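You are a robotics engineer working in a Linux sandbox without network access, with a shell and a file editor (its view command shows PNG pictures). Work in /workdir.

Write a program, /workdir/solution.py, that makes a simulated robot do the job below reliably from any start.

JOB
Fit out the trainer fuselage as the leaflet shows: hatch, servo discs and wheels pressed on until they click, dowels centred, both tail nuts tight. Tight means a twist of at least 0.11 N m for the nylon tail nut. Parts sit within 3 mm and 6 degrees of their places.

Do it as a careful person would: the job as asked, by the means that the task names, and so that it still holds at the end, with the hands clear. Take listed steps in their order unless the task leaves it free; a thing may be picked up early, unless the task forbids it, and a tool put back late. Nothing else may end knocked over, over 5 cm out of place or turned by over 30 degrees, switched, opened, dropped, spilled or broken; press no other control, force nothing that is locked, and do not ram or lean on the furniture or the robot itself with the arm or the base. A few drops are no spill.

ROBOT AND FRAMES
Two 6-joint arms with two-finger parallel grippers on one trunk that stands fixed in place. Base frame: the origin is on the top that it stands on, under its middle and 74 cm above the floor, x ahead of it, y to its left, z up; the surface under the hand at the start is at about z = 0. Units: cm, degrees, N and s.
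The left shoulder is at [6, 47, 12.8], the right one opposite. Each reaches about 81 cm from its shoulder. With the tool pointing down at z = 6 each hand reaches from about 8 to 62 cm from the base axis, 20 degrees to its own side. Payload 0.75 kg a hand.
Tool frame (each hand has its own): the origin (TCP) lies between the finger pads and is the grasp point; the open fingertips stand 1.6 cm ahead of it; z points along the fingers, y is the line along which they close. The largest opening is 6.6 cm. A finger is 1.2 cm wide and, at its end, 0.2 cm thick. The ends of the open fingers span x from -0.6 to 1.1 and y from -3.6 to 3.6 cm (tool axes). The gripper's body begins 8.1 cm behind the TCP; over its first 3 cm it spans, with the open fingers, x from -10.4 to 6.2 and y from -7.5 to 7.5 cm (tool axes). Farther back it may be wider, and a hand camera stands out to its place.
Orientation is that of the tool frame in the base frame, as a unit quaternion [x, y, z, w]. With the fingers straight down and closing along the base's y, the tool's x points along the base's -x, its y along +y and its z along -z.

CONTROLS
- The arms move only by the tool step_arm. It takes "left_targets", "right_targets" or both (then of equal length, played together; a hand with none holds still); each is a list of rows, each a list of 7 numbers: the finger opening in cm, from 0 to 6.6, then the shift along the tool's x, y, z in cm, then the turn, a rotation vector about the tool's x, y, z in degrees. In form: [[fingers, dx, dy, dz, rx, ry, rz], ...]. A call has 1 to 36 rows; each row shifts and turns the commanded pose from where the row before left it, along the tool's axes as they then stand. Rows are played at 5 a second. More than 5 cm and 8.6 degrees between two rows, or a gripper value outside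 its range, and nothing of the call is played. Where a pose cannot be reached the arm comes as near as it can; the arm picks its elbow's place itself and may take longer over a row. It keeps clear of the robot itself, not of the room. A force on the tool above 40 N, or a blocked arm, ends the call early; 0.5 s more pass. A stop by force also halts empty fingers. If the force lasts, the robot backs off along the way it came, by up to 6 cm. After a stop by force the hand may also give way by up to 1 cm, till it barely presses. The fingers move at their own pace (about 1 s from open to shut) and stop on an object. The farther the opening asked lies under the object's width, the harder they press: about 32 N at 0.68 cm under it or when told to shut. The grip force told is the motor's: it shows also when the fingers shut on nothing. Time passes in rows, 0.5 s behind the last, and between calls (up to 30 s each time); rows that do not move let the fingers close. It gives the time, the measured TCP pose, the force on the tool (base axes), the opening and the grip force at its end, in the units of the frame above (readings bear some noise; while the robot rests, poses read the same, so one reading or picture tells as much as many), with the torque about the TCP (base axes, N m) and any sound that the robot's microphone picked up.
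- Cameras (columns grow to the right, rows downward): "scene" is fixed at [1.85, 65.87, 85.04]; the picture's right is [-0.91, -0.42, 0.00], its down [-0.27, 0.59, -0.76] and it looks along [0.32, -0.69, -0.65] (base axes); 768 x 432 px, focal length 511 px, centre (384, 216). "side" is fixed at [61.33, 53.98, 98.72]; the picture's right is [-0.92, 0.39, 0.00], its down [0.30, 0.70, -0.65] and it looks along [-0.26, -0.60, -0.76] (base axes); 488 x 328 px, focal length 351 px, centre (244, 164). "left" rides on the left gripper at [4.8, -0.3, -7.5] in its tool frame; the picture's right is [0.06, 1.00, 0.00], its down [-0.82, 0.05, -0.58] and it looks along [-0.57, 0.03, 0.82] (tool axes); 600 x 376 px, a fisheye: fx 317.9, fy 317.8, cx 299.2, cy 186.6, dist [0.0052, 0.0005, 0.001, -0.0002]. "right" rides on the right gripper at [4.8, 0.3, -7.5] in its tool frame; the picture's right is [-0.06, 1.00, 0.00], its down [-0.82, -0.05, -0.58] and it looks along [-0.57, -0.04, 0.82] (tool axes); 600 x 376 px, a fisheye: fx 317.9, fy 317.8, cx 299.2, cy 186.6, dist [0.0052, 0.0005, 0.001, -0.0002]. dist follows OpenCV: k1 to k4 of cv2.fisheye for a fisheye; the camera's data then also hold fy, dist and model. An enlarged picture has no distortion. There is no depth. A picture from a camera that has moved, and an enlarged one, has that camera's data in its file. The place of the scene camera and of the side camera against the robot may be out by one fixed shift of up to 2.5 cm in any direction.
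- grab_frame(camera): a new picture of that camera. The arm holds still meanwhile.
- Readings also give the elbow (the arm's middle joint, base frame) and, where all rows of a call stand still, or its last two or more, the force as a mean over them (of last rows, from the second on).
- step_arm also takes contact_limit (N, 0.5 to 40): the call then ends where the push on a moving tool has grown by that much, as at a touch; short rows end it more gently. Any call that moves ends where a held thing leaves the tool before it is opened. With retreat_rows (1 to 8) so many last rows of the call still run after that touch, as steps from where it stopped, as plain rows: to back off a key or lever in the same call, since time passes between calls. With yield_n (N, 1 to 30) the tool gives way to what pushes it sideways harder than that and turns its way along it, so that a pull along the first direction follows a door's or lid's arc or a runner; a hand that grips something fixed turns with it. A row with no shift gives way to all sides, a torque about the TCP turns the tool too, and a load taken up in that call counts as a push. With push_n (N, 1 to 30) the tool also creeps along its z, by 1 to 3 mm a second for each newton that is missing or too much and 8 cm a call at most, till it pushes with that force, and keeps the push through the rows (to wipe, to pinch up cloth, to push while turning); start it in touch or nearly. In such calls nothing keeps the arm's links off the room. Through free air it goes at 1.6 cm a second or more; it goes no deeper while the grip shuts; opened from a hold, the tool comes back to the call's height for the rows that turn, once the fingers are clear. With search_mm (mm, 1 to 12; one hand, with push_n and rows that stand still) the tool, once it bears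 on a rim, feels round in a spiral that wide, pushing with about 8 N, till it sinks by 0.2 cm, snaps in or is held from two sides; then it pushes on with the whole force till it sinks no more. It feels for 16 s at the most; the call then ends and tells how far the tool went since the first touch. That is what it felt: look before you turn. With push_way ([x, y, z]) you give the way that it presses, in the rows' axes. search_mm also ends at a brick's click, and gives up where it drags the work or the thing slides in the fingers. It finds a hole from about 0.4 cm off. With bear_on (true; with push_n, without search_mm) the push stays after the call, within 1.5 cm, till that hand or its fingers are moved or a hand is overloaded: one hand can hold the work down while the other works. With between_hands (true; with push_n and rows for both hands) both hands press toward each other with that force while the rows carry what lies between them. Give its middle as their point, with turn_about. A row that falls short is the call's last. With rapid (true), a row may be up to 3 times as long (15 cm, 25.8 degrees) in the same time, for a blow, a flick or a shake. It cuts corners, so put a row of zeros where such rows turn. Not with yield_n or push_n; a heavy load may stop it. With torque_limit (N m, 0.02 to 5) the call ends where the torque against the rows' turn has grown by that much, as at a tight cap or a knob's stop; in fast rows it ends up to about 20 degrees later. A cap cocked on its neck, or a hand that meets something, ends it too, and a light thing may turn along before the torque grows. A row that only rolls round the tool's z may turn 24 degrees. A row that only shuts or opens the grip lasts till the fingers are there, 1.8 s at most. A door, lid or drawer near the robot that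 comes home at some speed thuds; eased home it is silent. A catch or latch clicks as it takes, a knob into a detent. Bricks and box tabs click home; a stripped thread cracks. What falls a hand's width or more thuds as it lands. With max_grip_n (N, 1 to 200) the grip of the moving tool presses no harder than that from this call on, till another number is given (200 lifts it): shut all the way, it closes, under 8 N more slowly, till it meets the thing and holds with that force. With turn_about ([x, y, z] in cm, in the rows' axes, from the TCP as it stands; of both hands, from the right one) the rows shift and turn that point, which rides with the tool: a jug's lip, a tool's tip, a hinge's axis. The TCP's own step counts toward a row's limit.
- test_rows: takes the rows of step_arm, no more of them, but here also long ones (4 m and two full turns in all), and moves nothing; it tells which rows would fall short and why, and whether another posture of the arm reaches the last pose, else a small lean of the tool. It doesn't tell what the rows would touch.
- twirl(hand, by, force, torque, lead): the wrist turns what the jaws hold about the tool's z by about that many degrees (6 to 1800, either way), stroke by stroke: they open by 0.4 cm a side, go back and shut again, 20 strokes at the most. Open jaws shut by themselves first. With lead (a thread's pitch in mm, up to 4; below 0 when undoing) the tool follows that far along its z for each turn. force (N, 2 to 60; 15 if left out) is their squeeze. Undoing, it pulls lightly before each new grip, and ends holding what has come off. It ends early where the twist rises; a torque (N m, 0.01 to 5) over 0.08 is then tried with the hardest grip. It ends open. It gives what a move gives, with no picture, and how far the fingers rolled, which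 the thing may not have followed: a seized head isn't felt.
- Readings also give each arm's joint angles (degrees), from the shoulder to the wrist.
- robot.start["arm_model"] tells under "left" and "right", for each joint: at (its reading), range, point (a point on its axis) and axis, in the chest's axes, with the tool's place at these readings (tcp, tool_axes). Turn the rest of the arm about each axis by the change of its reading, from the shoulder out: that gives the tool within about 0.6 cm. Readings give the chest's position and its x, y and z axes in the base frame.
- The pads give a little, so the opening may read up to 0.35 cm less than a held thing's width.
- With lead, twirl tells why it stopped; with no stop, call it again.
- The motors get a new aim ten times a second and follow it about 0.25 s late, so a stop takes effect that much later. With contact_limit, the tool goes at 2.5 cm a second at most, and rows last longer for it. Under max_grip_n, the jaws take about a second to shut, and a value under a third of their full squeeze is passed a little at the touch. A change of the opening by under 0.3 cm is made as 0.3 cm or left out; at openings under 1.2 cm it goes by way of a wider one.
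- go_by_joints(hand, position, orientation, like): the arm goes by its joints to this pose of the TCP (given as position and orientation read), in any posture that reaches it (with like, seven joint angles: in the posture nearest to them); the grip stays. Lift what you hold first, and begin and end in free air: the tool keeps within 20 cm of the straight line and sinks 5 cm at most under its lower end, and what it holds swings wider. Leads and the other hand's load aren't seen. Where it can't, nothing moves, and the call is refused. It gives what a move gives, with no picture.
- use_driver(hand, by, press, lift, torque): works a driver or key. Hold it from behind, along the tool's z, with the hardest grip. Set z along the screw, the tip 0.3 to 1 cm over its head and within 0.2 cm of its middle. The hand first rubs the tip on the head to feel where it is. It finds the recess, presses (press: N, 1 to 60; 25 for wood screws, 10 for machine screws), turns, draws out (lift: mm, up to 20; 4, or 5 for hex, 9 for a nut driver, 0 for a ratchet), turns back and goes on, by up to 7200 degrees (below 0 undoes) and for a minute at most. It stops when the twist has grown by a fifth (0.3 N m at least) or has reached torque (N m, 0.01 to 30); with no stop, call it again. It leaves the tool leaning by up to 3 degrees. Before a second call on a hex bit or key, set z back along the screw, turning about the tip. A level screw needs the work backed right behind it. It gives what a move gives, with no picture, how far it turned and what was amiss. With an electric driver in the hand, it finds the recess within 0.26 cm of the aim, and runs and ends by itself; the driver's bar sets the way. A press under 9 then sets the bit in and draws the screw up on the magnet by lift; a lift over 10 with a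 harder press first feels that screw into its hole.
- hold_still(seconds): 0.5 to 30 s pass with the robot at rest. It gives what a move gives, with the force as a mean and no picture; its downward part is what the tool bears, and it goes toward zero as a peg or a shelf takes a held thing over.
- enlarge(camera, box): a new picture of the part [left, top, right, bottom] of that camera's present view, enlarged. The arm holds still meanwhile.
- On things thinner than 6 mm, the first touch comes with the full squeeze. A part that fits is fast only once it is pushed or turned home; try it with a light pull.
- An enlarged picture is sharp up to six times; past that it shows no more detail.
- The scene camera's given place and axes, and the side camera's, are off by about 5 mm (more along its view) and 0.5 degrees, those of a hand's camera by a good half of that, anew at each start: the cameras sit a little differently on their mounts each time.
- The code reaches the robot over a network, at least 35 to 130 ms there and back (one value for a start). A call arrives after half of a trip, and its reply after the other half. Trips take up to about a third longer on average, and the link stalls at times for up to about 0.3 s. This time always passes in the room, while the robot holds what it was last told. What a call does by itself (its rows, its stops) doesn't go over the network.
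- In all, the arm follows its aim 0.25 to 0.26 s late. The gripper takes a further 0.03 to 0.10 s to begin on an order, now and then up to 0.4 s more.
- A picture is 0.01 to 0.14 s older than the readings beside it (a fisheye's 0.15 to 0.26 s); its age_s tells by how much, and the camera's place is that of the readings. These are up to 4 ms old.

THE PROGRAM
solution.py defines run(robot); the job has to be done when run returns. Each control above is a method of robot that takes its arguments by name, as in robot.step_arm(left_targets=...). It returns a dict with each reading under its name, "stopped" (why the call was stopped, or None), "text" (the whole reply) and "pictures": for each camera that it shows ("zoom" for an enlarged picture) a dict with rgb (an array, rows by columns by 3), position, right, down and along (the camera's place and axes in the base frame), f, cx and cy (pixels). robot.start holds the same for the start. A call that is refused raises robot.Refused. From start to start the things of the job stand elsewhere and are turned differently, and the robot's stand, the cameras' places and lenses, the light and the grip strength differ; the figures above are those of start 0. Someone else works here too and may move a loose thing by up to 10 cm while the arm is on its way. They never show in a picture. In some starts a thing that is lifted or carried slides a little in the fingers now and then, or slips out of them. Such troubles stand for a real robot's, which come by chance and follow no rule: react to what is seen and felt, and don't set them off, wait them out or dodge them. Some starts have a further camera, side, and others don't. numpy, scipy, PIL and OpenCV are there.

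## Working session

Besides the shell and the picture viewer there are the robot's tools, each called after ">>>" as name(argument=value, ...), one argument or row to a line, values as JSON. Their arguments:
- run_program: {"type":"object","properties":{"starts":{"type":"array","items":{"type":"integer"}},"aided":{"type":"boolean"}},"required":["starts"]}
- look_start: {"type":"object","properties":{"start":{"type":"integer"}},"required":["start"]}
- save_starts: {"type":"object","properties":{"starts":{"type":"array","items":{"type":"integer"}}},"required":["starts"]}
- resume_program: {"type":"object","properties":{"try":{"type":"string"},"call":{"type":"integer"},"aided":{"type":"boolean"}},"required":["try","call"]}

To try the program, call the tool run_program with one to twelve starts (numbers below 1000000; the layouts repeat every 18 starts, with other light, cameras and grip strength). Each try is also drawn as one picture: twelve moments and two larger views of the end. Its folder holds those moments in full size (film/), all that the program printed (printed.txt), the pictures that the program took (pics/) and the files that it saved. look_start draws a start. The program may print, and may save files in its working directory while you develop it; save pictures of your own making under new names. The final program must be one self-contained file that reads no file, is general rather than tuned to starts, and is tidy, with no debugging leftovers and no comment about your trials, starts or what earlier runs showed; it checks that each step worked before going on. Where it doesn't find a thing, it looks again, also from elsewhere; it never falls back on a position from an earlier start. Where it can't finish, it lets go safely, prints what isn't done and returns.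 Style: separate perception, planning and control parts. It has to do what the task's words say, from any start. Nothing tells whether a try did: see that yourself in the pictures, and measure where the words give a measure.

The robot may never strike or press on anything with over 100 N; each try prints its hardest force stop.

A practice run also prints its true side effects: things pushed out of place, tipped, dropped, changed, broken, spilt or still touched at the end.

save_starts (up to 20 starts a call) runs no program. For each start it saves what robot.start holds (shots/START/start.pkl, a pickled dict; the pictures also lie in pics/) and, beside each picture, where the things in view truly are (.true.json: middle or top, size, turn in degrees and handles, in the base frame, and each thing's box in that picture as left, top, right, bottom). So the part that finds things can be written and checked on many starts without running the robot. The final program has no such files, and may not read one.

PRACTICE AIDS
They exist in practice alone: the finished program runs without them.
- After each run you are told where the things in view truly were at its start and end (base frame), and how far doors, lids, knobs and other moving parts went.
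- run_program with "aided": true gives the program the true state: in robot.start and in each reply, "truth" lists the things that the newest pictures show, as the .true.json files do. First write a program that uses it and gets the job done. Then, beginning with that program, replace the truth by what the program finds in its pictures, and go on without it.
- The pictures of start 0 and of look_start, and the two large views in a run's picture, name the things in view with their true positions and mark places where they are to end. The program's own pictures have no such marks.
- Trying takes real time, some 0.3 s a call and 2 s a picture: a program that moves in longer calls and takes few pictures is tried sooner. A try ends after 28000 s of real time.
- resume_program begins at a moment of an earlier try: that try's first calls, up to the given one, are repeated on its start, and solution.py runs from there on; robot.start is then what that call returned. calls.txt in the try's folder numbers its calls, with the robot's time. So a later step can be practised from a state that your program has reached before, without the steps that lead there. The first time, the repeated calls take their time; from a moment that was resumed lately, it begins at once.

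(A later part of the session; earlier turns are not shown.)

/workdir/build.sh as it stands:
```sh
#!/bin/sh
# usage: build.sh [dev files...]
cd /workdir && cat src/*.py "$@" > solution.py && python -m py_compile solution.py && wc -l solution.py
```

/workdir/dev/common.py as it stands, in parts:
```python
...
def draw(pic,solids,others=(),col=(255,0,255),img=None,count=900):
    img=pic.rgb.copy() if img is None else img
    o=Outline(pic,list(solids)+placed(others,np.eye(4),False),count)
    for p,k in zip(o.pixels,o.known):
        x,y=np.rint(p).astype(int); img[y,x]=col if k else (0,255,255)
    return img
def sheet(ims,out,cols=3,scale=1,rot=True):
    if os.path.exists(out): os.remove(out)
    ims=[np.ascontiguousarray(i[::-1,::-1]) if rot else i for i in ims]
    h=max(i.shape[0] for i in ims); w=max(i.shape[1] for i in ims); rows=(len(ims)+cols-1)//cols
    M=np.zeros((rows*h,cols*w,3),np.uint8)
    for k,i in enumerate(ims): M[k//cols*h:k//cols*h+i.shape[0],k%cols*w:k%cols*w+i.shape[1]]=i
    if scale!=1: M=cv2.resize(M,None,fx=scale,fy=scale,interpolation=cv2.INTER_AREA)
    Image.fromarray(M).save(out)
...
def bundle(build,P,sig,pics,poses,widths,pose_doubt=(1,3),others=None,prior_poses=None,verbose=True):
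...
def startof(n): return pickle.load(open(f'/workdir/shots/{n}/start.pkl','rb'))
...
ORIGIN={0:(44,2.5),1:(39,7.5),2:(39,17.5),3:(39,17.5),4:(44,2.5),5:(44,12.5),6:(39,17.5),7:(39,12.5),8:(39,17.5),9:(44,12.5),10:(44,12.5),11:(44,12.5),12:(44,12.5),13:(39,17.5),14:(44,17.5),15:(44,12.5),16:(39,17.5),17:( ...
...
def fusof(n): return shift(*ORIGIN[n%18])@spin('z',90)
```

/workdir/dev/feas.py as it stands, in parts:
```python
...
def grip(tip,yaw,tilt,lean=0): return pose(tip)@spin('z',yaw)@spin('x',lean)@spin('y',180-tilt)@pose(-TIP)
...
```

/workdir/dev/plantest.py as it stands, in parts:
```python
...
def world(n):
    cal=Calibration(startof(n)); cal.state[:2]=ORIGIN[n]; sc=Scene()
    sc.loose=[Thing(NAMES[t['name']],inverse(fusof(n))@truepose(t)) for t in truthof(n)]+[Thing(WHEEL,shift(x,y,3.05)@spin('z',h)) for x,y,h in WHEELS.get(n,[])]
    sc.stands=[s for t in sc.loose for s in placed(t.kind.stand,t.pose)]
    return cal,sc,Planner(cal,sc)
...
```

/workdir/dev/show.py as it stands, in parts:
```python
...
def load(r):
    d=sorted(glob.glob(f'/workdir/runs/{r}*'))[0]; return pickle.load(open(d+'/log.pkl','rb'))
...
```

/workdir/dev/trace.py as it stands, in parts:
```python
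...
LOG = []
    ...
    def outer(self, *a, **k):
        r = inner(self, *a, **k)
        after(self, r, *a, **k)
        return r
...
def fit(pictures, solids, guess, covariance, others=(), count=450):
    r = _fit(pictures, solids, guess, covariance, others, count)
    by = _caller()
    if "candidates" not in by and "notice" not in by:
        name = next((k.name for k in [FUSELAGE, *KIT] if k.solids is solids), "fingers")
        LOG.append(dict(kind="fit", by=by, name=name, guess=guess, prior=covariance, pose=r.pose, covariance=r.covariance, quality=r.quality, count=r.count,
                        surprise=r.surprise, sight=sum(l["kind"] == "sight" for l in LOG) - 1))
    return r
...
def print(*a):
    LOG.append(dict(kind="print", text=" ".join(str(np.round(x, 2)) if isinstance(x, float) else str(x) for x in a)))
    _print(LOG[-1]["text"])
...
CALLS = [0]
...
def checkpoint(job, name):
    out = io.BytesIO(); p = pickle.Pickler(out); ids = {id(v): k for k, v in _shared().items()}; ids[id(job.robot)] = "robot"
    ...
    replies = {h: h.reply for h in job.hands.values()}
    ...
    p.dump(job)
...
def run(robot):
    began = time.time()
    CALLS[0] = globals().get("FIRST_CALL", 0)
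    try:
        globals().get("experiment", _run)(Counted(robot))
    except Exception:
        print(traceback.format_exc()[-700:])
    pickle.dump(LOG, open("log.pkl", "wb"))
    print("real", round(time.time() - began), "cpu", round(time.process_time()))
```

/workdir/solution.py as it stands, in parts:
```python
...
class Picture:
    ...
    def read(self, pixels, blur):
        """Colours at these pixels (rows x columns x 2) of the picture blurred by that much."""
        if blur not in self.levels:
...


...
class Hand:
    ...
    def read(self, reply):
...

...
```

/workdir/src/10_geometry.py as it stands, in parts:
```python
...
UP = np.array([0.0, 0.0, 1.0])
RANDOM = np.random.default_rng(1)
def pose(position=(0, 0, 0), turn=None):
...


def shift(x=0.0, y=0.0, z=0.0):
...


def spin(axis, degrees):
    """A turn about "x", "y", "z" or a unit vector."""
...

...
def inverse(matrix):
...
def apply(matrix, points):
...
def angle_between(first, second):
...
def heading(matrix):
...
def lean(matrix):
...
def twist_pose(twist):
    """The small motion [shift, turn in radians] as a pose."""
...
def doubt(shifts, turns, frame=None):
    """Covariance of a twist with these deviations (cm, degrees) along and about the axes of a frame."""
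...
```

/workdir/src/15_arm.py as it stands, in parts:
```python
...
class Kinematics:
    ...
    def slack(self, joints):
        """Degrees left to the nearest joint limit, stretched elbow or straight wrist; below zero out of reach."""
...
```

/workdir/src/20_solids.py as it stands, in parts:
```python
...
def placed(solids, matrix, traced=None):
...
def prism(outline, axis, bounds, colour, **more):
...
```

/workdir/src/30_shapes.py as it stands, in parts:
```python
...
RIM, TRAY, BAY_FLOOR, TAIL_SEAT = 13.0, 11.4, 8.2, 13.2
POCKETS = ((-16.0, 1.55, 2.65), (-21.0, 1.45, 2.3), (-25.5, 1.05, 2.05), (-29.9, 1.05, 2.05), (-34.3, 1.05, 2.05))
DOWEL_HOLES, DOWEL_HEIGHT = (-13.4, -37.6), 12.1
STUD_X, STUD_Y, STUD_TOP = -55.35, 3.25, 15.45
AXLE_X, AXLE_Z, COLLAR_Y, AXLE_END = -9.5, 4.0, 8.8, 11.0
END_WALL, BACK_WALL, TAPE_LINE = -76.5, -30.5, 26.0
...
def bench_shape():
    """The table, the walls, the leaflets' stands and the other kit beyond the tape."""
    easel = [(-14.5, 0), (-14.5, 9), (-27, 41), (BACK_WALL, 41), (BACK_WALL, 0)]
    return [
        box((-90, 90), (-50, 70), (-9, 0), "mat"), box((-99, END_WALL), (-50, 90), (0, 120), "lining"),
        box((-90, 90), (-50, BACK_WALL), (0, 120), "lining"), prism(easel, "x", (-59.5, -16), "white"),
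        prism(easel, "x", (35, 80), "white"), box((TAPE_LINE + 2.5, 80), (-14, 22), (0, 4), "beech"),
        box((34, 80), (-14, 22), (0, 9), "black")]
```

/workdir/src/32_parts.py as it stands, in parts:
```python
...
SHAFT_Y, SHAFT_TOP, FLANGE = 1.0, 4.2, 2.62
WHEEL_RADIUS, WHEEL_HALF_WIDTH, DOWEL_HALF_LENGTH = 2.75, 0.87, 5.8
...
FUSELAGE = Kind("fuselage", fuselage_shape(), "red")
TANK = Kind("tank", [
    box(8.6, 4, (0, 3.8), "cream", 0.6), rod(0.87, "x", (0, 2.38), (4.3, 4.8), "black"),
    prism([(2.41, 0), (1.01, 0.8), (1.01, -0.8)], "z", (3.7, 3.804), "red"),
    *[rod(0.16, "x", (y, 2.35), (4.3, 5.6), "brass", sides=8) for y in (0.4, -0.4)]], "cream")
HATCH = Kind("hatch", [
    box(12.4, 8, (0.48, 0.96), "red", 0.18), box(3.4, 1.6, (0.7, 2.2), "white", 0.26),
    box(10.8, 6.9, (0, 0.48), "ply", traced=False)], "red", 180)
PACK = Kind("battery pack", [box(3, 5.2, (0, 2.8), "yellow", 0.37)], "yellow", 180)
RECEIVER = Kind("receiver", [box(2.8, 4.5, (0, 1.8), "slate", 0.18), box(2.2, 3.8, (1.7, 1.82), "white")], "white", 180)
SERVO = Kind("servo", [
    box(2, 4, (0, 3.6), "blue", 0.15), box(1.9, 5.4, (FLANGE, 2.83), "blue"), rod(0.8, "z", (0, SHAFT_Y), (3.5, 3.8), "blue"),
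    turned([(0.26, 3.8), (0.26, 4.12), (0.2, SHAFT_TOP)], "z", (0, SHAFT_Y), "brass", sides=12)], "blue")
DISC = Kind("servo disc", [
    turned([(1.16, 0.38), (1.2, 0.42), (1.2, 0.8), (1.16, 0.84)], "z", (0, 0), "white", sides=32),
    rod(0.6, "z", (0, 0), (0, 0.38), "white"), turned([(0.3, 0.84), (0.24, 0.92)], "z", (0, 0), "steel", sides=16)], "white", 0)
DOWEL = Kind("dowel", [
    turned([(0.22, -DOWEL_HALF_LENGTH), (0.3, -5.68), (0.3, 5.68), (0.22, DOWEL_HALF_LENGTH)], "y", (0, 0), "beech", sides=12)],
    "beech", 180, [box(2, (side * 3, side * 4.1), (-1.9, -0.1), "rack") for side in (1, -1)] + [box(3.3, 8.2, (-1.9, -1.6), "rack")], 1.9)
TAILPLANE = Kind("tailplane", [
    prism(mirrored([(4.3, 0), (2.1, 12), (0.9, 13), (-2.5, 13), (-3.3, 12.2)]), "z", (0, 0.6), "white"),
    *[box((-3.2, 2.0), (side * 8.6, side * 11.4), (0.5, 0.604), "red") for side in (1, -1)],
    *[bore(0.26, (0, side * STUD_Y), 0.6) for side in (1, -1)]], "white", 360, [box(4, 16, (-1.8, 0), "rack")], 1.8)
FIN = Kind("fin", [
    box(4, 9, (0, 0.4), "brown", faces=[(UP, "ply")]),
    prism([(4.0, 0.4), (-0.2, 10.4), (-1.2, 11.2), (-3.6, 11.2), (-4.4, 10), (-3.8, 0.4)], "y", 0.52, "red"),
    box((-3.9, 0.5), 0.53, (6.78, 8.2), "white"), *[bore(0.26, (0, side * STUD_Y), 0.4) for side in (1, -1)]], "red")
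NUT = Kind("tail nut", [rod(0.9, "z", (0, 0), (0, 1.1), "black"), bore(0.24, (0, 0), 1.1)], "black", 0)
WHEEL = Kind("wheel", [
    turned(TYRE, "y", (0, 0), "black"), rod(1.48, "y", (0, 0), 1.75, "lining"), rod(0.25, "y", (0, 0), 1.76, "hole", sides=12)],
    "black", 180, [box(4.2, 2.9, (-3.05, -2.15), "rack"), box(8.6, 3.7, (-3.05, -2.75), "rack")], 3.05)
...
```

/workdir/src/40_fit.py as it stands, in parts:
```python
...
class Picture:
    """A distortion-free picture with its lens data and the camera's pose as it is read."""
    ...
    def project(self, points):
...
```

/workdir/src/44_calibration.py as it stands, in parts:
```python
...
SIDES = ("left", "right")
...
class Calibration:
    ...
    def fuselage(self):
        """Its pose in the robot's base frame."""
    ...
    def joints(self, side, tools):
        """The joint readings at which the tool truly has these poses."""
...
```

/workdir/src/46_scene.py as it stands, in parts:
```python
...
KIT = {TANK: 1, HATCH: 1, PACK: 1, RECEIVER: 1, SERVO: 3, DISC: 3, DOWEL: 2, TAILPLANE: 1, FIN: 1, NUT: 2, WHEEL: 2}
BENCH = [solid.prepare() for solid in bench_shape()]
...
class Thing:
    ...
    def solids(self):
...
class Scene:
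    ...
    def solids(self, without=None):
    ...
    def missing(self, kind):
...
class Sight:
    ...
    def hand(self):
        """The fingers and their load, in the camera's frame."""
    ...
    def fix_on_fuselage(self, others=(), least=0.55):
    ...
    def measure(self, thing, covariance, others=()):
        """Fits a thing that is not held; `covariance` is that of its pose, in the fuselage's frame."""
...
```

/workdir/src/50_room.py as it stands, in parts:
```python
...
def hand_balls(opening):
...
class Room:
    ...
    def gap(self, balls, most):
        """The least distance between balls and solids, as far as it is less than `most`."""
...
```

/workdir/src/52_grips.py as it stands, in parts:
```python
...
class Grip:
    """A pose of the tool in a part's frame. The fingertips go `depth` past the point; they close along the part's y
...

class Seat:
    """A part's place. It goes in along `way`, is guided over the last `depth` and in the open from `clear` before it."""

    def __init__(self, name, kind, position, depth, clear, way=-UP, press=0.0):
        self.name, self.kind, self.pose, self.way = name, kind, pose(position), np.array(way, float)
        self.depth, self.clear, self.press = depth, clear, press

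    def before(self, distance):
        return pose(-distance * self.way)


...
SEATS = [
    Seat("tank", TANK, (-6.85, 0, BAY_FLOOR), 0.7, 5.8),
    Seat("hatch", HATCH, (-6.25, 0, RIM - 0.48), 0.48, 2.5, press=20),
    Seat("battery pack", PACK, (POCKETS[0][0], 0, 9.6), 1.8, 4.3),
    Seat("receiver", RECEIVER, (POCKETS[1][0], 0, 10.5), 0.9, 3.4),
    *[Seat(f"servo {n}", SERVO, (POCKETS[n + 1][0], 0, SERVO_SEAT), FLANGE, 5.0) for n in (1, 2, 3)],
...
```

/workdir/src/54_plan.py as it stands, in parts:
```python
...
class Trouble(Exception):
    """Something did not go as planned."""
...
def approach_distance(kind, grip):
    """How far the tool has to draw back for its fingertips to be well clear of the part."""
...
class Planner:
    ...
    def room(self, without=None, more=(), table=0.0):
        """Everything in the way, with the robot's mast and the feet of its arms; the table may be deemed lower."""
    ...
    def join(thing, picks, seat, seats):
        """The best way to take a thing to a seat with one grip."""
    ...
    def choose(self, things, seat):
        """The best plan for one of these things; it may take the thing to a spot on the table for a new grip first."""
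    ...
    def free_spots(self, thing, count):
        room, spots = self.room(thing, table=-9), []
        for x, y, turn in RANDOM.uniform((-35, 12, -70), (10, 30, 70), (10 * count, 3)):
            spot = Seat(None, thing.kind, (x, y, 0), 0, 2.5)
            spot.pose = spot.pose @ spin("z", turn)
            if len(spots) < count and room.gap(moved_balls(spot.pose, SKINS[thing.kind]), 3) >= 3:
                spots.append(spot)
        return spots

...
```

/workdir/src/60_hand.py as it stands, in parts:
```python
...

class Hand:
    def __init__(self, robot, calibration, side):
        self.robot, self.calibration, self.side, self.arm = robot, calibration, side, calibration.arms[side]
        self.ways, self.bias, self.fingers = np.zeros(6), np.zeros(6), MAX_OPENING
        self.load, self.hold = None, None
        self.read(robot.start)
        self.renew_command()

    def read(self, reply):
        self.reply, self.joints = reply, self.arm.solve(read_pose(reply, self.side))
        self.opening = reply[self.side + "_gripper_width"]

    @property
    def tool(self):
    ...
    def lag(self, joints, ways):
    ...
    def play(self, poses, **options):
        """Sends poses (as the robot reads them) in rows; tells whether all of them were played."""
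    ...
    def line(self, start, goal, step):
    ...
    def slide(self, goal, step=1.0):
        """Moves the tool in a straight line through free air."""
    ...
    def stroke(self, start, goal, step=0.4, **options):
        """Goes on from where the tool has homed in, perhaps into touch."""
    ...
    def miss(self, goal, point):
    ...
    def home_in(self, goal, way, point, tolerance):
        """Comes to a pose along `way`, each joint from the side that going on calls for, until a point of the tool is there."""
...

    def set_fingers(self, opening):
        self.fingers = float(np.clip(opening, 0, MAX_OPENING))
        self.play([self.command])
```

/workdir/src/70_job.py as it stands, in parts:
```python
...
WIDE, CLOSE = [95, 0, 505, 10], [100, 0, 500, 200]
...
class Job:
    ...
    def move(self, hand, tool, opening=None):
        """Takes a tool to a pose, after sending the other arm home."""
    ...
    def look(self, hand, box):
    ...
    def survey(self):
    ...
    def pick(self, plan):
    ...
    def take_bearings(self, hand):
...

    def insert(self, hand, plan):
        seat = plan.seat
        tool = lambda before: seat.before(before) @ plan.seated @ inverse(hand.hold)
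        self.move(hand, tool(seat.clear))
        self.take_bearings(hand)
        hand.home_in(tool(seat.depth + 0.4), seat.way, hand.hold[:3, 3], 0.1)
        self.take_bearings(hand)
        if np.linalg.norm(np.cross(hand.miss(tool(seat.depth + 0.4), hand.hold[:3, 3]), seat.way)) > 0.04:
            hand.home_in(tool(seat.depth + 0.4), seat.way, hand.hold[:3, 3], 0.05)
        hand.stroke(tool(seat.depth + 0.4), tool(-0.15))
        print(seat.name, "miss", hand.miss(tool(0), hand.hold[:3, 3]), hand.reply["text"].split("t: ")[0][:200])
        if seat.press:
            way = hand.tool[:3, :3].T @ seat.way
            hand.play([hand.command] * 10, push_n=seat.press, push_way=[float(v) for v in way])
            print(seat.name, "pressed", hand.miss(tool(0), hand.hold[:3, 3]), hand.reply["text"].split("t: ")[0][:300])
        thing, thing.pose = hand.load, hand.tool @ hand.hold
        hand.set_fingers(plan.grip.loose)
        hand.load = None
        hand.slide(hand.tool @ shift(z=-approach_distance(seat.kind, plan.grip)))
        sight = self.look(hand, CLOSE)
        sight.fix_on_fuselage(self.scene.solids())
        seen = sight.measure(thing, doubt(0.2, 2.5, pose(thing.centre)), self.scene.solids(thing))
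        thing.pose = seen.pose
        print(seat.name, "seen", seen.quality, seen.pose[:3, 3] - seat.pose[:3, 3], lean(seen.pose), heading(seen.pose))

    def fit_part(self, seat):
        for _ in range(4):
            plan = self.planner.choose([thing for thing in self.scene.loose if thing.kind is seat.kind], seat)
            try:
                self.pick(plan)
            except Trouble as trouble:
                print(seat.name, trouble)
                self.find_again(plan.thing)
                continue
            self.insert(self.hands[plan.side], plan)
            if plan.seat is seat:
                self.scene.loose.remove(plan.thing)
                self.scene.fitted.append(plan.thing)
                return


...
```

```bash
cd /workdir && python - <<'E'
s=open('dev/trace.py').read()
s=s.replace('''    began = time.time()
''','''    began = time.time()
    import threading, ctypes
    me, done = threading.get_ident(), threading.Event()
    def watchdog():
        last, since = None, time.time()
        while not done.wait(5):
            if CALLS[0] != last: last, since = CALLS[0], time.time()
            if time.time() - began > globals().get("TIME_LIMIT", 900) or time.time() - since > 300:
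                ctypes.pythonapi.PyThreadState_SetAsyncExc(ctypes.c_ulong(me), ctypes.py_object(TimeoutError))
    threading.Thread(target=watchdog, daemon=True).start()
''').replace('''    pickle.dump(LOG, open''','''    done.set()
    pickle.dump(LOG, open''')
open('dev/trace.py','w').write(s)
E
for d in runs/013* runs/014*; do echo $d $(stat -c %y $d/solution.py | cut -c12-19) $(stat -c %y $d/printed.txt | cut -c12-19) $(stat -c %y $d/calls.txt | cut -c12-19) $(tail -1 $d/calls.txt) $(tail -1 $d/printed.txt | cut -c1-50); done; tail -1 runs/018*/printed.txt; tail -1 runs/018*/calls.txt; ls runs/018*; python - <<'E'
import pickle
s=pickle.load(open('/workdir/shots/0/start.pkl','rb')); print(s['arm_model']['right']['range'])
E
```

```text
runs/013_start0 19:55:27 19:55:27 00:00:00 17 19.5 s enlarge
runs/013_start1 19:55:25 19:55:25 00:00:00 17 19.7 s enlarge
runs/013_start2 19:56:07 19:56:07 00:00:00 17 21.1 s enlarge
runs/013_start3 19:55:10 19:55:10 00:00:00 17 21.6 s enlarge
runs/013_start4 19:55:27 19:55:27 00:00:00 17 20.1 s enlarge
runs/013_start5 19:56:03 19:56:03 00:00:00 17 19.6 s enlarge
runs/013_start6 19:55:59 19:56:00 00:00:00 17 21.4 s enlarge
runs/013_start7 19:56:09 19:56:09 00:00:00 17 19.6 s enlarge
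runs/013_start8 19:56:29 19:56:29 00:00:00 17 20.9 s enlarge
runs/014_start10 19:58:22 19:58:22 00:00:00 17 19.8 s enlarge
runs/014_start11 19:57:59 19:57:59 00:00:00 17 19.7 s enlarge
runs/014_start12 19:58:04 19:58:05 Refused: 6.61 is not a number from 0 to 6.6
runs/014_start13 19:57:35 19:57:35 00:00:00 17 20.1 s enlarge
runs/014_start14 19:57:58 19:57:58 00:00:00 17 20.3 s enlarge
runs/014_start15 19:57:30 19:57:31 Refused: 6.61 is not a number from 0 to 6.6
runs/014_start16 19:57:28 19:57:28 00:00:00 17 20.7 s enlarge
runs/014_start17 19:57:26 19:57:26 00:00:00 17 21.0 s enlarge
runs/014_start9 19:58:04 19:58:04 00:00:00 17 20.5 s enlarge
real 306 cpu 37
134 288.3 s step_arm
calls.txt
film
film.png
log.pkl
pics
printed.txt
solution.py
[[-175.0, 175.0], [-104.0, 70.0], [0.0, 0.0], [2.0, 178.0], [-175.0, 175.0], [-105.0, 126.0], [-175.0, 175.0]]stat: cannot statx 'runs/014_start12/calls.txt': No such file or directory
tail: cannot open 'runs/014_start12/calls.txt' for reading: No such file or directory
stat: cannot statx 'runs/014_start15/calls.txt': No such file or directory
tail: cannot open 'runs/014_start15/calls.txt' for reading: No such file or directory
```

```bash
cd /workdir && cat > dev/nutfeas.py <<'E'
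exec(open('/workdir/dev/plantest.py').read().split("if __name__")[0])
for n in (0,1,6,14):
    cal,sc,pl=world(n); sc.loose=[]; sc.fitted=[Thing(s.kind,s.pose) for s in SEATS[:14]]; room=pl.room()
    for seat in SEATS[14:16]:
      out=[]
      for tilt in (-40,-30,-20,-10,0,10,20,30,40):
        g=Grip((0,0,0.3+0.5*abs(np.sin(np.radians(tilt)))),0,tilt,1.8); A=np.arange(-180,180,5.); ok=[]
        for a in A:
            T=seat.pose@spin('z',a)@g.tool; q=cal.joints('right',T)
            ok.append(cal.arms['right'].slack(q)>3 and pl.gap(room,'right',q,hand_balls(2.6),1)>0.15)
        ok=np.array(ok); runs=[]; 
        for i in np.nonzero(ok&~np.roll(ok,1))[0]:
            k=0
            while ok[(i+k+1)%72]: k+=1
            if k>=4: runs.append(f'{A[i]:.0f}+{5*k}')
        out.append(f"{tilt}:{','.join(runs)}")
      print(ORIGIN[n],seat.name,' '.join(out),flush=True)
E
OMP_NUM_THREADS=1 timeout 300 python dev/nutfeas.py
```

```text
(44, 2.5) left tail nut -40:15+60,85+65 -30:25+50,85+60 -20: -10: 0: 10:-115+35 20:-130+70 30:-145+105 40:-160+130
(44, 2.5) right tail nut -40:-40+25 -30:-145+25,-50+25 -20:-85+25 -10: 0: 10:95+20 20:95+35 30:40+30,95+50 40:120+40
(39, 7.5) left tail nut -40:15+70,95+55 -30:25+55,95+50 -20:60+20 -10: 0: 10:-115+35 20:-130+70 30:-145+105 40:-160+130
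(39, 7.5) right tail nut -40:-150+30,-40+25 -30:-145+25,-50+25 -20:-85+25 -10: 0: 10: 20:100+30 30:40+35,100+45 40:30+40,110+50
(39, 17.5) left tail nut -40:15+55,110+40 -30:25+75,115+30 -20:60+25 -10: 0: 10:-115+35 20:-130+70 30:-145+105 40:-160+55,-95+65
(39, 17.5) right tail nut -40:-150+30,-40+25 -30:-145+25,-50+25 -20:-85+25 -10: 0: 10: 20:60+30 30:40+50,115+30 40:30+40,115+45
(44, 17.5) left tail nut -40:15+85,110+40 -30:25+75,110+35 -20:60+25 -10: 0: 10:-115+35 20:-130+70 30:-145+105 40:-160+130
(44, 17.5) right tail nut -40:-150+30,-35+20 -30:-145+25,-50+25 -20:-85+25 -10: 0: 10: 20:60+30 30:40+50,115+30 40:30+30
```

View /workdir/runs/018_start0/film.png

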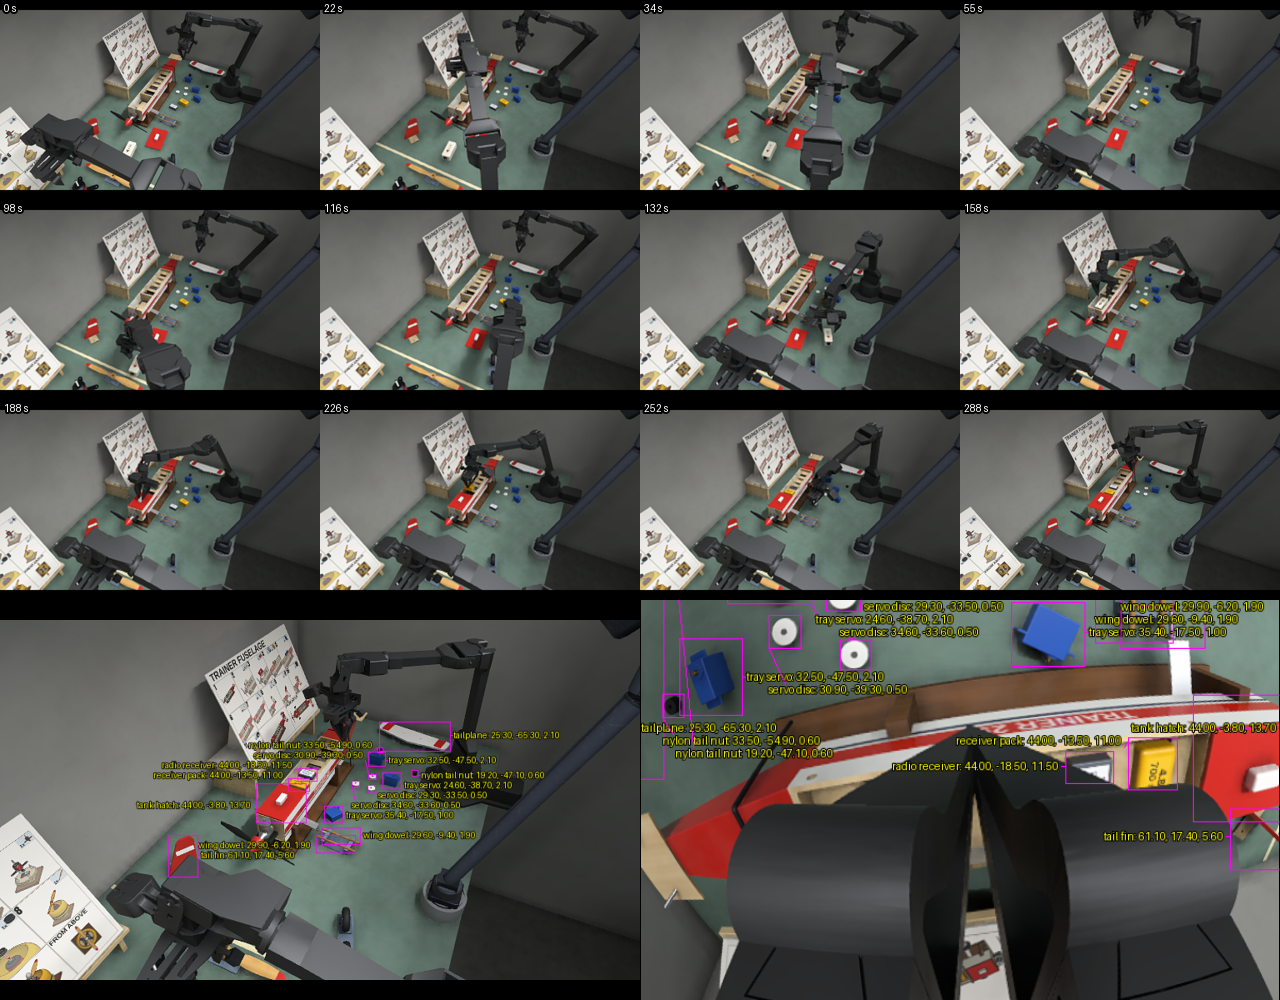

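```bash
cd /workdir && cat > /tmp/e.py <<'E'
exec(open('/workdir/dev/common.py').read())
ims=[]
def wire(p,solids,view,img,k,col):
    for s in placed(solids,view):
        for a,b in s.points[s.ends]:
            if min(a[2],b[2])>1: cv2.line(img,tuple(((p.project(a)+.5)*k).astype(int)),tuple(((p.project(b)+.5)*k).astype(int)),col,1)
for n,cam,crop in ((0,'scene',(230,0,480,210)),(14,'scene',(200,0,450,210)),(0,'side',(238,60,488,270)),(2,'side',(238,60,488,270))):
    s=startof(n)
    if cam not in s['pictures']: print('no',n); continue
    p=Picture(s['pictures'][cam]); view=inverse(p.camera)@fusof(n)
    f=fit([p],FUSELAGE.solids,view,doubt(1.2,0.6)); print(f.quality)
    img=cv2.resize(p.rgb,None,fx=2.5,fy=2.5,interpolation=cv2.INTER_CUBIC); wire(p,BENCH[3:4],f.pose,img,2.5,(255,0,255))
    c=(np.array(crop)*2.5).astype(int); ims.append(img[c[1]:c[3],c[0]:c[2]])
sheet(ims,'/workdir/v/a.png',2,rot=False)
E
OMP_NUM_THREADS=1 timeout 100 python /tmp/e.py
```

```text
0.6922951396863385
0.7295463066645758
0.7716105123058825
0.704407648243693
```

View /workdir/v/a.png

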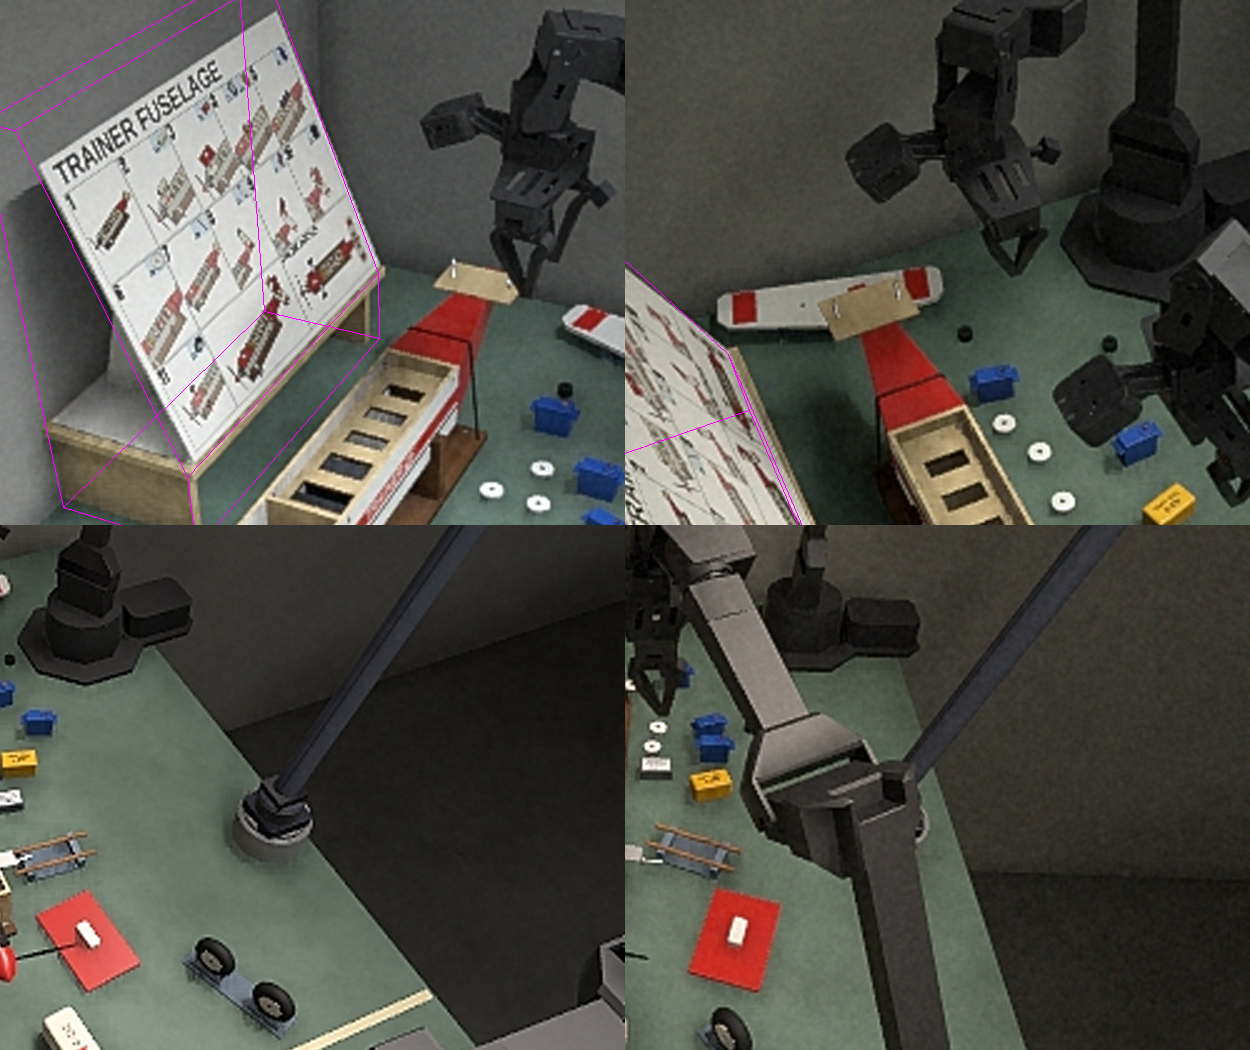

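```bash
cd /workdir && cat > /tmp/e.py <<'E'
exec(open('/workdir/dev/common.py').read())
def build(P):
    return FUSELAGE.solids[:]+[prism([(P.y0,P.z0),(P.y1,P.z1),(P.y1-.5,P.z1-.2),(P.y0-.5,P.z0-.2)],'x',(P.x0,P.x1),'white')]
pics=[];poses=[];pri=[]
for n in (0,1,2,3,5,6,7,9,14):
  s=startof(n)
  for cam in ('scene','side'):
    if cam not in s['pictures']: continue
    p=Picture(s['pictures'][cam]); view=inverse(p.camera)@fusof(n)
    f=fit([p],FUSELAGE.solids,view,doubt(1.2,0.6))
    if f.quality>.6: pics.append(p); poses.append(f.pose); pri.append((f.pose,f.covariance))
P,poses=bundle(build,dict(y0=-15.3,z0=9.3,y1=-25.5,z1=37,x0=-59,x1=-17),{'*':2},pics,poses,[5,5,3,2,1.2],prior_poses=pri)
ims=[cv2.resize(draw(p,placed(build(P)[-1:],T)),None,fx=1.3,fy=1.3)[:330,:620] for p,T in list(zip(pics,poses))[:4]]
sheet(ims,'/workdir/v/a.png',2,rot=False)
E
OMP_NUM_THREADS=1 timeout 250 python /tmp/e.py
```

```text
quality [0.78 0.8  0.79 0.78 0.72 0.78 0.76 0.8  0.76 0.78 0.79 0.77 0.73]
y0=-13.062(±0.04), z0=9.605(±0.05), y1=-25.677(±0.04), z1=38.066(±0.05), x0=-58.267(±0.07), x1=-16.414(±0.04)
```

View /workdir/v/a.png

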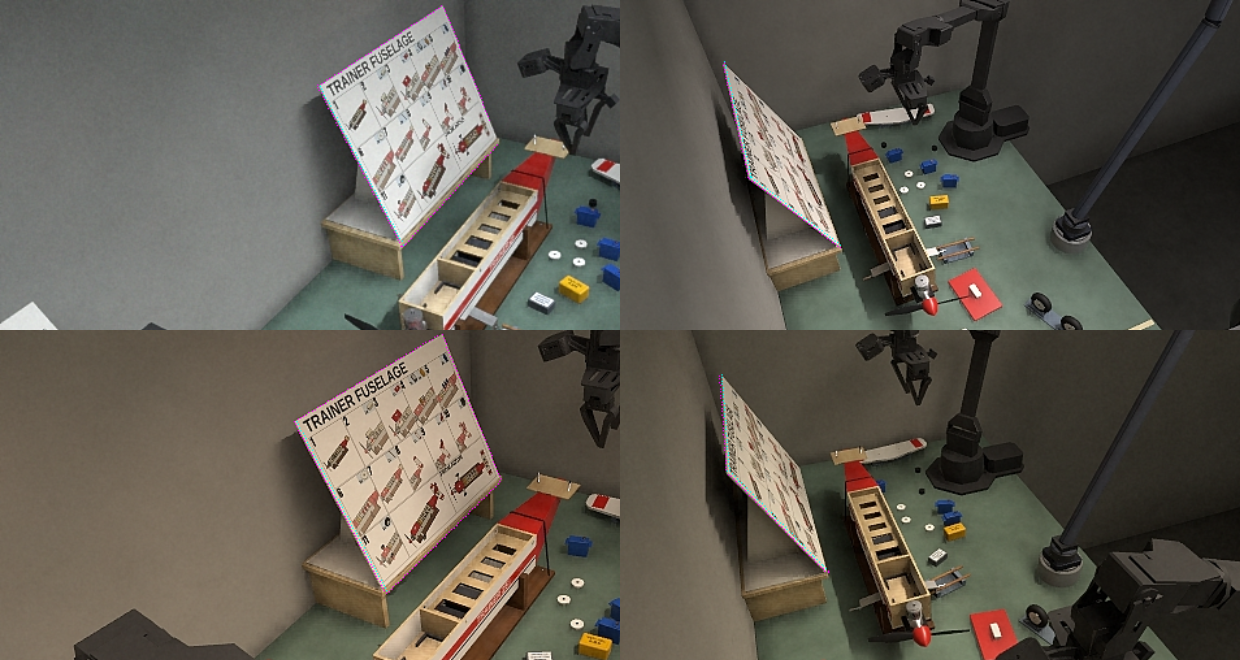

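```bash
cd /workdir && python - <<'E'
import re
def sub(f,a,b):
    s=open(f).read(); assert a in s,(f,a); open(f,'w').write(s.replace(a,b))
sub('src/30_shapes.py','easel = [(-14.5, 0), (-14.5, 9), (-27, 41), (BACK_WALL, 41), (BACK_WALL, 0)]','easel = [(-12.9, 0), (-12.9, 9.5), (-25.6, 38.2), (BACK_WALL, 38.2), (BACK_WALL, 0)]')
sub('src/30_shapes.py','(-59.5, -16), "white")','(-58.6, -16.2), "white")')
sub('src/60_hand.py','''class Hand:
    def __init__''','''class Hand:
    SOFTNESS = np.array([1.1, 0.22, 0.25, 3.0, 1.4, 3.0])  # degrees for a newton metre

    def __init__''')
sub('src/60_hand.py','self.load, self.hold = None, None\n','self.load, self.hold, self.sounds = None, None, ""\n')
sub('src/60_hand.py','''        self.opening = reply[self.side + "_gripper_width"]
''','''        self.opening = reply[self.side + "_gripper_width"]
        self.sounds += str(reply.get("heard") or "")
''')
sub('src/60_hand.py','''    def set_fingers(''','''    def push(self, goal, point, forces):
        """Aims so far beyond a pose that the tool, held there at one of its points, pushes with these forces in turn."""
        joints, turn = self.calibration.joints(self.side, goal), self.calibration.fuselage[:3, :3]
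        forces, at = np.asarray(forces) @ turn.T, apply(self.arm.tool(joints), point)
        torques = np.c_[forces, np.cross(at, forces)] @ np.degrees(self.arm.twists(joints)) / 100
        return self.play([self.arm.tool(joints - self.lag(joints, self.ways) + self.SOFTNESS * torque) for torque in torques])

    def set_fingers(''')
s=open('src/52_grips.py').read()
s=s[:s.index('class Seat:')]+'''class Gate:
    """A narrow place that a part enters when it is `before` short of its seat. It finds its way in if its `points`
    come within `capture` of their places; with a `pivot` it can only be swung about that."""

    def __init__(self, before, capture, points=((0, 0, 0),), pivot=None):
        self.before, self.capture, self.points, self.pivot = before, capture, np.array(points, float), pivot


class Seat:
    """A part's place. It goes in along `way` through its gates, is in the open from `clear` before it, and may have
    to be pressed till it clicks."""

    def __init__(self, name, kind, position, gates, clear, way=-UP, clicks=False):
        self.name, self.kind, self.pose, self.way = name, kind, pose(position), np.array(way, float)
        self.gates, self.depth, self.clear, self.clicks = gates, gates[0].before, clear, clicks

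    def before(self, distance):
        return pose(-distance * self.way)


def ends(x, y):
    return (x, y, 0), (-x, -y, 0)


SERVO_SEAT, DOWEL_TIP = TRAY - FLANGE, [(0, -DOWEL_HALF_LENGTH, 0)]
SEATS = [
    Seat("tank", TANK, (-6.85, 0, BAY_FLOOR), [Gate(0.7, 0.3, ends(4, 0))], 5.8),
    Seat("hatch", HATCH, (-6.25, 0, RIM - 0.48), [Gate(0.48, 0.15, ends(5, 0))], 2.5, clicks=True),
    Seat("battery pack", PACK, (POCKETS[0][0], 0, 9.6), [Gate(1.8, 0.2, ends(0, 2.5))], 4.3),
    Seat("receiver", RECEIVER, (POCKETS[1][0], 0, 10.6), [Gate(0.8, 0.13, ends(0, 2))], 3.3),
    *[Seat(f"servo {n}", SERVO, (POCKETS[n + 1][0], 0, SERVO_SEAT), [Gate(FLANGE, 0.13, ends(0, 2))], 5.0) for n in (1, 2, 3)],
    *[Seat(f"servo disc {n}", DISC, (POCKETS[n + 1][0], SHAFT_Y, SERVO_SEAT + 3.8), [Gate(0.4, 0.1)], 2.0, clicks=True)
      for n in (1, 2, 3)],
    *[Seat(f"{name} dowel", DOWEL, (x, 0, DOWEL_HEIGHT),
           [Gate(DOWEL_HALF_LENGTH + 4, 0.11, DOWEL_TIP), Gate(DOWEL_HALF_LENGTH - 3.6, 0.11, DOWEL_TIP, (0, 1.6, 0))], 11.5, (0, -1, 0))
      for name, x in zip(("front", "rear"), DOWEL_HOLES)],
    Seat("tailplane", TAILPLANE, (STUD_X, 0, TAIL_SEAT), [Gate(STUD_TOP - TAIL_SEAT, 0.13, ends(0, STUD_Y))], 3.8),
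    Seat("fin", FIN, (STUD_X, 0, TAIL_SEAT + 0.6), [Gate(STUD_TOP - TAIL_SEAT - 0.6, 0.13, ends(0, STUD_Y))], 3.2),
    *[Seat(f"{name} tail nut", NUT, (STUD_X, side * STUD_Y, TAIL_SEAT + 1), [Gate(STUD_TOP - TAIL_SEAT - 1, 0.11)], 2.8)
      for name, side in zip(SIDES, (1, -1))],
    *[Seat(f"{name} wheel", WHEEL, (AXLE_X, side * (COLLAR_Y + WHEEL_HALF_WIDTH), AXLE_Z),
           [Gate(AXLE_END - COLLAR_Y, 0.13, [(0, -side * WHEEL_HALF_WIDTH, 0)])], 3.0, (0, -side, 0), clicks=True)
      for name, side in zip(SIDES, (1, -1))],
]


class Aims:
    """Small offsets at which a gate may truly lie; each try that fails makes those near it less likely."""

    def __init__(self, seat, gate, count=300):
        self.way, self.gate, entry = seat.way, gate, seat.before(gate.before) @ seat.pose
        self.points, across = apply(entry, gate.points), 1 - np.abs(seat.way)
        if gate.pivot is None:
            centre, spread = self.points.mean(0), np.r_[0.11 * across, np.radians(0.9) * seat.way * (len(self.points) > 1)]
        else:
            centre, spread = apply(entry, gate.pivot), np.r_[0, 0, 0, np.radians(1.2) * across]
        twists = np.vstack([np.zeros(6), RANDOM.normal(size=(count, 6)) * spread])
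        self.offsets = [pose(centre) @ twist_pose(twist) @ pose(-centre) for twist in twists]
        self.places, self.chances = np.array([apply(offset, self.points) for offset in self.offsets]), np.ones(count + 1)

    def reach(self, places):
        apart = np.linalg.norm(np.cross(self.places - places[..., None, :, :], self.way), axis=-1).max(-1)
        return 1 / (1 + (apart / self.gate.capture) ** 4)

    def best(self):
        return self.offsets[np.argmax(self.reach(self.places) @ self.chances) if self.chances.min() < 1 else 0]

    def rule_out(self, offset):
        self.chances *= 1 - 0.85 * self.reach(apply(offset, self.points))
'''
open('src/52_grips.py','w').write(s)
sub('src/54_plan.py','Seat(None, thing.kind, (x, y, 0), 0, 2.5)','Seat(None, thing.kind, (x, y, 0), [Gate(0, 1)], 2.5)')
s=open('src/70_job.py').read()
a=s.index('    def insert('); b=s.index('    def fit_part(')
s=s[:a]+'''    def enter(self, hand, plan, gate):
        """Finds the way through a gate; gives the offset at which it was found."""
        seat, aims = plan.seat, Aims(plan.seat, gate)
        symmetry = inverse(seat.pose) @ plan.seated
        for attempt in range(8):
            offset = aims.best()
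            tool = lambda before: offset @ seat.before(before) @ plan.seated @ inverse(hand.hold)
            tip = lambda: apply(hand.hold @ inverse(symmetry), gate.points.mean(0))
            short = lambda: -hand.miss(tool(0), tip()) @ seat.way
            if attempt % 2 == 0:
                hand.home_in(tool(gate.before + 0.4), seat.way, tip(), 0.15)
                self.take_bearings(hand)
            if attempt % 2 or np.linalg.norm(np.cross(hand.miss(tool(0), tip()), seat.way)) > 0.35 * gate.capture:
                hand.home_in(tool(gate.before + 0.4), seat.way, tip(), 0.45 * gate.capture)
            hand.sounds, end = "", max(gate.before - 1.0, -0.15)
            hand.stroke(tool(gate.before + 0.4), tool(end))
            print(seat.name, "try", attempt, "at", np.cross(hand.miss(inverse(offset) @ tool(0), tip()), seat.way), "in", gate.before - short())
            if gate.before < 0.6:
                if not seat.clicks or self.press(hand, tool(0), tip(), seat.way, (15, 25)):
                    return offset
            else:
                if short() > gate.before - 0.5:
                    hand.push(tool(short()), tip(), np.outer([6, 12, 12, 12, 6], seat.way))
                    print("pushed in", gate.before - short())
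                if short() < gate.before - 0.5:
                    return offset
            aims.rule_out(hand.tool @ hand.hold @ inverse(seat.before(gate.before) @ plan.seated))
            hand.stroke(tool(end), tool(gate.before + 0.8), 0.7)
        raise Trouble("it does not go in")

    @staticmethod
    def press(hand, goal, point, way, forces):
        """Pushes harder and harder till a click is heard, and lets up again."""
        for force in forces:
            if "snap" not in hand.sounds and "click" not in hand.sounds:
                hand.push(goal, point, np.outer([0.6, 0.8, 1, 1, 1], force * way))
                print("press", force, hand.miss(goal, point), angle_between(hand.tool, goal), hand.reply[hand.side + "_force"], hand.sounds)
        hand.push(goal, point, np.outer([6, 0, 0], way))
        return "snap" in hand.sounds or "click" in hand.sounds

    def insert(self, hand, plan):
        seat, offset = plan.seat, np.eye(4)
        tool = lambda before: offset @ seat.before(before) @ plan.seated @ inverse(hand.hold)
        short = lambda: -hand.miss(tool(0), hand.hold[:3, 3]) @ seat.way
        self.move(hand, tool(seat.clear))
        self.take_bearings(hand)
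        for gate, onward in zip(seat.gates, [gate.before + 1.2 for gate in seat.gates[1:]] + [-0.1]):
            offset = self.enter(hand, plan, gate)
            if gate.before > 1:
                hand.stroke(tool(gate.before - 1), tool(onward))
        print(seat.name, "short", short(), hand.sounds)
        if seat.clicks and seat.depth > 1:
            self.press(hand, tool(0), hand.hold[:3, 3], seat.way, (12, 20, 28))
        self.let_go(hand, plan)

    def let_go(self, hand, plan):
        thing, seat = hand.load, plan.seat
        thing.pose = hand.tool @ hand.hold
        hand.set_fingers(plan.grip.loose)
        hand.load = None
        hand.slide(hand.tool @ shift(z=-approach_distance(seat.kind, plan.grip)))
        sight = self.look(hand, CLOSE)
        sight.fix_on_fuselage(self.scene.solids())
        seen = sight.measure(thing, doubt(0.2, 2.5, pose(thing.centre)), self.scene.solids(thing))
        thing.pose = seen.pose
        print(seat.name, "seen", seen.quality, seen.pose[:3, 3] - seat.pose[:3, 3], lean(seen.pose), heading(seen.pose))

'''+s[b:]
open('src/70_job.py','w').write(s)
E
cat > dev/which.py <<'E'
import pickle,glob
d={tuple(round(v,1) for v in pickle.load(open(f,'rb'))['pictures']['scene']['position']):int(f.split('/')[-2]) for f in glob.glob('/workdir/shots/*/start.pkl')}
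open('/workdir/dev/starts.py','w').write(f"STARTS = {d}\ndef start_number(robot):\n    return min(STARTS.items(), key=lambda kv: np.linalg.norm(np.array(kv[0]) - robot.start['pictures']['scene']['position']))[1]\n"); print(sorted(d.values()))
E
python dev/which.py
cat > dev/x1.py <<'E'
TIME_LIMIT = 1100
def experiment(robot):
    n = start_number(robot)
    job = Job(robot); job.survey()
    print([k.name for k in KIT if job.scene.missing(k)], job.calibration.state[:3])
    if n == 3:
        seat = SEATS[14]; plan = job.planner.choose([t for t in job.scene.loose if t.kind is NUT], seat); job.pick(plan); hand = job.hands[plan.side]
        tool = lambda b: seat.before(b) @ plan.seated @ inverse(hand.hold)
        job.move(hand, tool(seat.clear)); job.take_bearings(hand)
        for k in range(2):
            hand.home_in(tool(seat.depth + 0.4), seat.way, hand.hold[:3, 3], 0.06)
            if not k: job.take_bearings(hand)
        hand.stroke(tool(seat.depth + 0.4), tool(seat.depth - 0.9)); print("nut at", hand.miss(tool(0), hand.hold[:3, 3]), hand.sounds)
        checkpoint(job, "nut on")
        for k in range(5):
            hand.read(robot.twirl(hand=plan.side, by=720, force=15, torque=0.13, lead=0.7))
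            print(hand.reply["text"].split("t: ")[0][:330], hand.reply["t"], hand.miss(tool(0), hand.hold[:3, 3]), hand.sounds)
            job.look(hand, CLOSE)
            if "twist" in hand.reply["text"]: break
        return
    for i in {2: (4, 7, 5, 8), 5: (10, 11), 13: (12, 13), 14: (16, 17)}[n]:
        job.fit_part(SEATS[i])
E
./build.sh dev/trace.py dev/starts.py dev/x1.py; OMP_NUM_THREADS=1 timeout 100 python - <<'E'
exec(open('/workdir/dev/common.py').read())
for s in (SEATS[4],SEATS[10]):
  for g in s.gates:
    a=Aims(s,g)
    for k in range(6):
        o=a.best(); print((apply(o,a.points)-a.points).round(2).tolist(),end=' '); a.rule_out(o)
    print()
E
```

```text
[0, 1, 2, 3, 4, 5, 6, 7, 8, 9, 10, 11, 12, 13, 14, 15, 16, 17]
1804 solution.py
[[0.0, 0.0, 0.0], [0.0, 0.0, 0.0]] [[0.02, -0.02, 0.0], [0.03, -0.02, 0.0]] [[-0.1, 0.05, 0.0], [-0.09, 0.05, 0.0]] [[0.09, -0.03, 0.0], [0.11, -0.03, 0.0]] [[-0.13, -0.11, 0.0], [-0.15, -0.11, 0.0]] [[0.0, 0.18, 0.0], [0.03, 0.18, 0.0]] 
[[0.0, 0.0, 0.0]] [[0.09, 0.0, 0.01]] [[-0.1, 0.0, -0.03]] [[0.07, 0.0, -0.12]] [[0.01, 0.0, 0.12]] [[-0.1, 0.0, -0.09]] 
[[0.0, 0.0, 0.0]] [[-0.13, 0.0, 0.07]] [[0.11, 0.0, -0.08]] [[0.05, 0.0, 0.14]] [[-0.09, 0.0, -0.17]] [[-0.2, 0.0, 0.0]] 
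```

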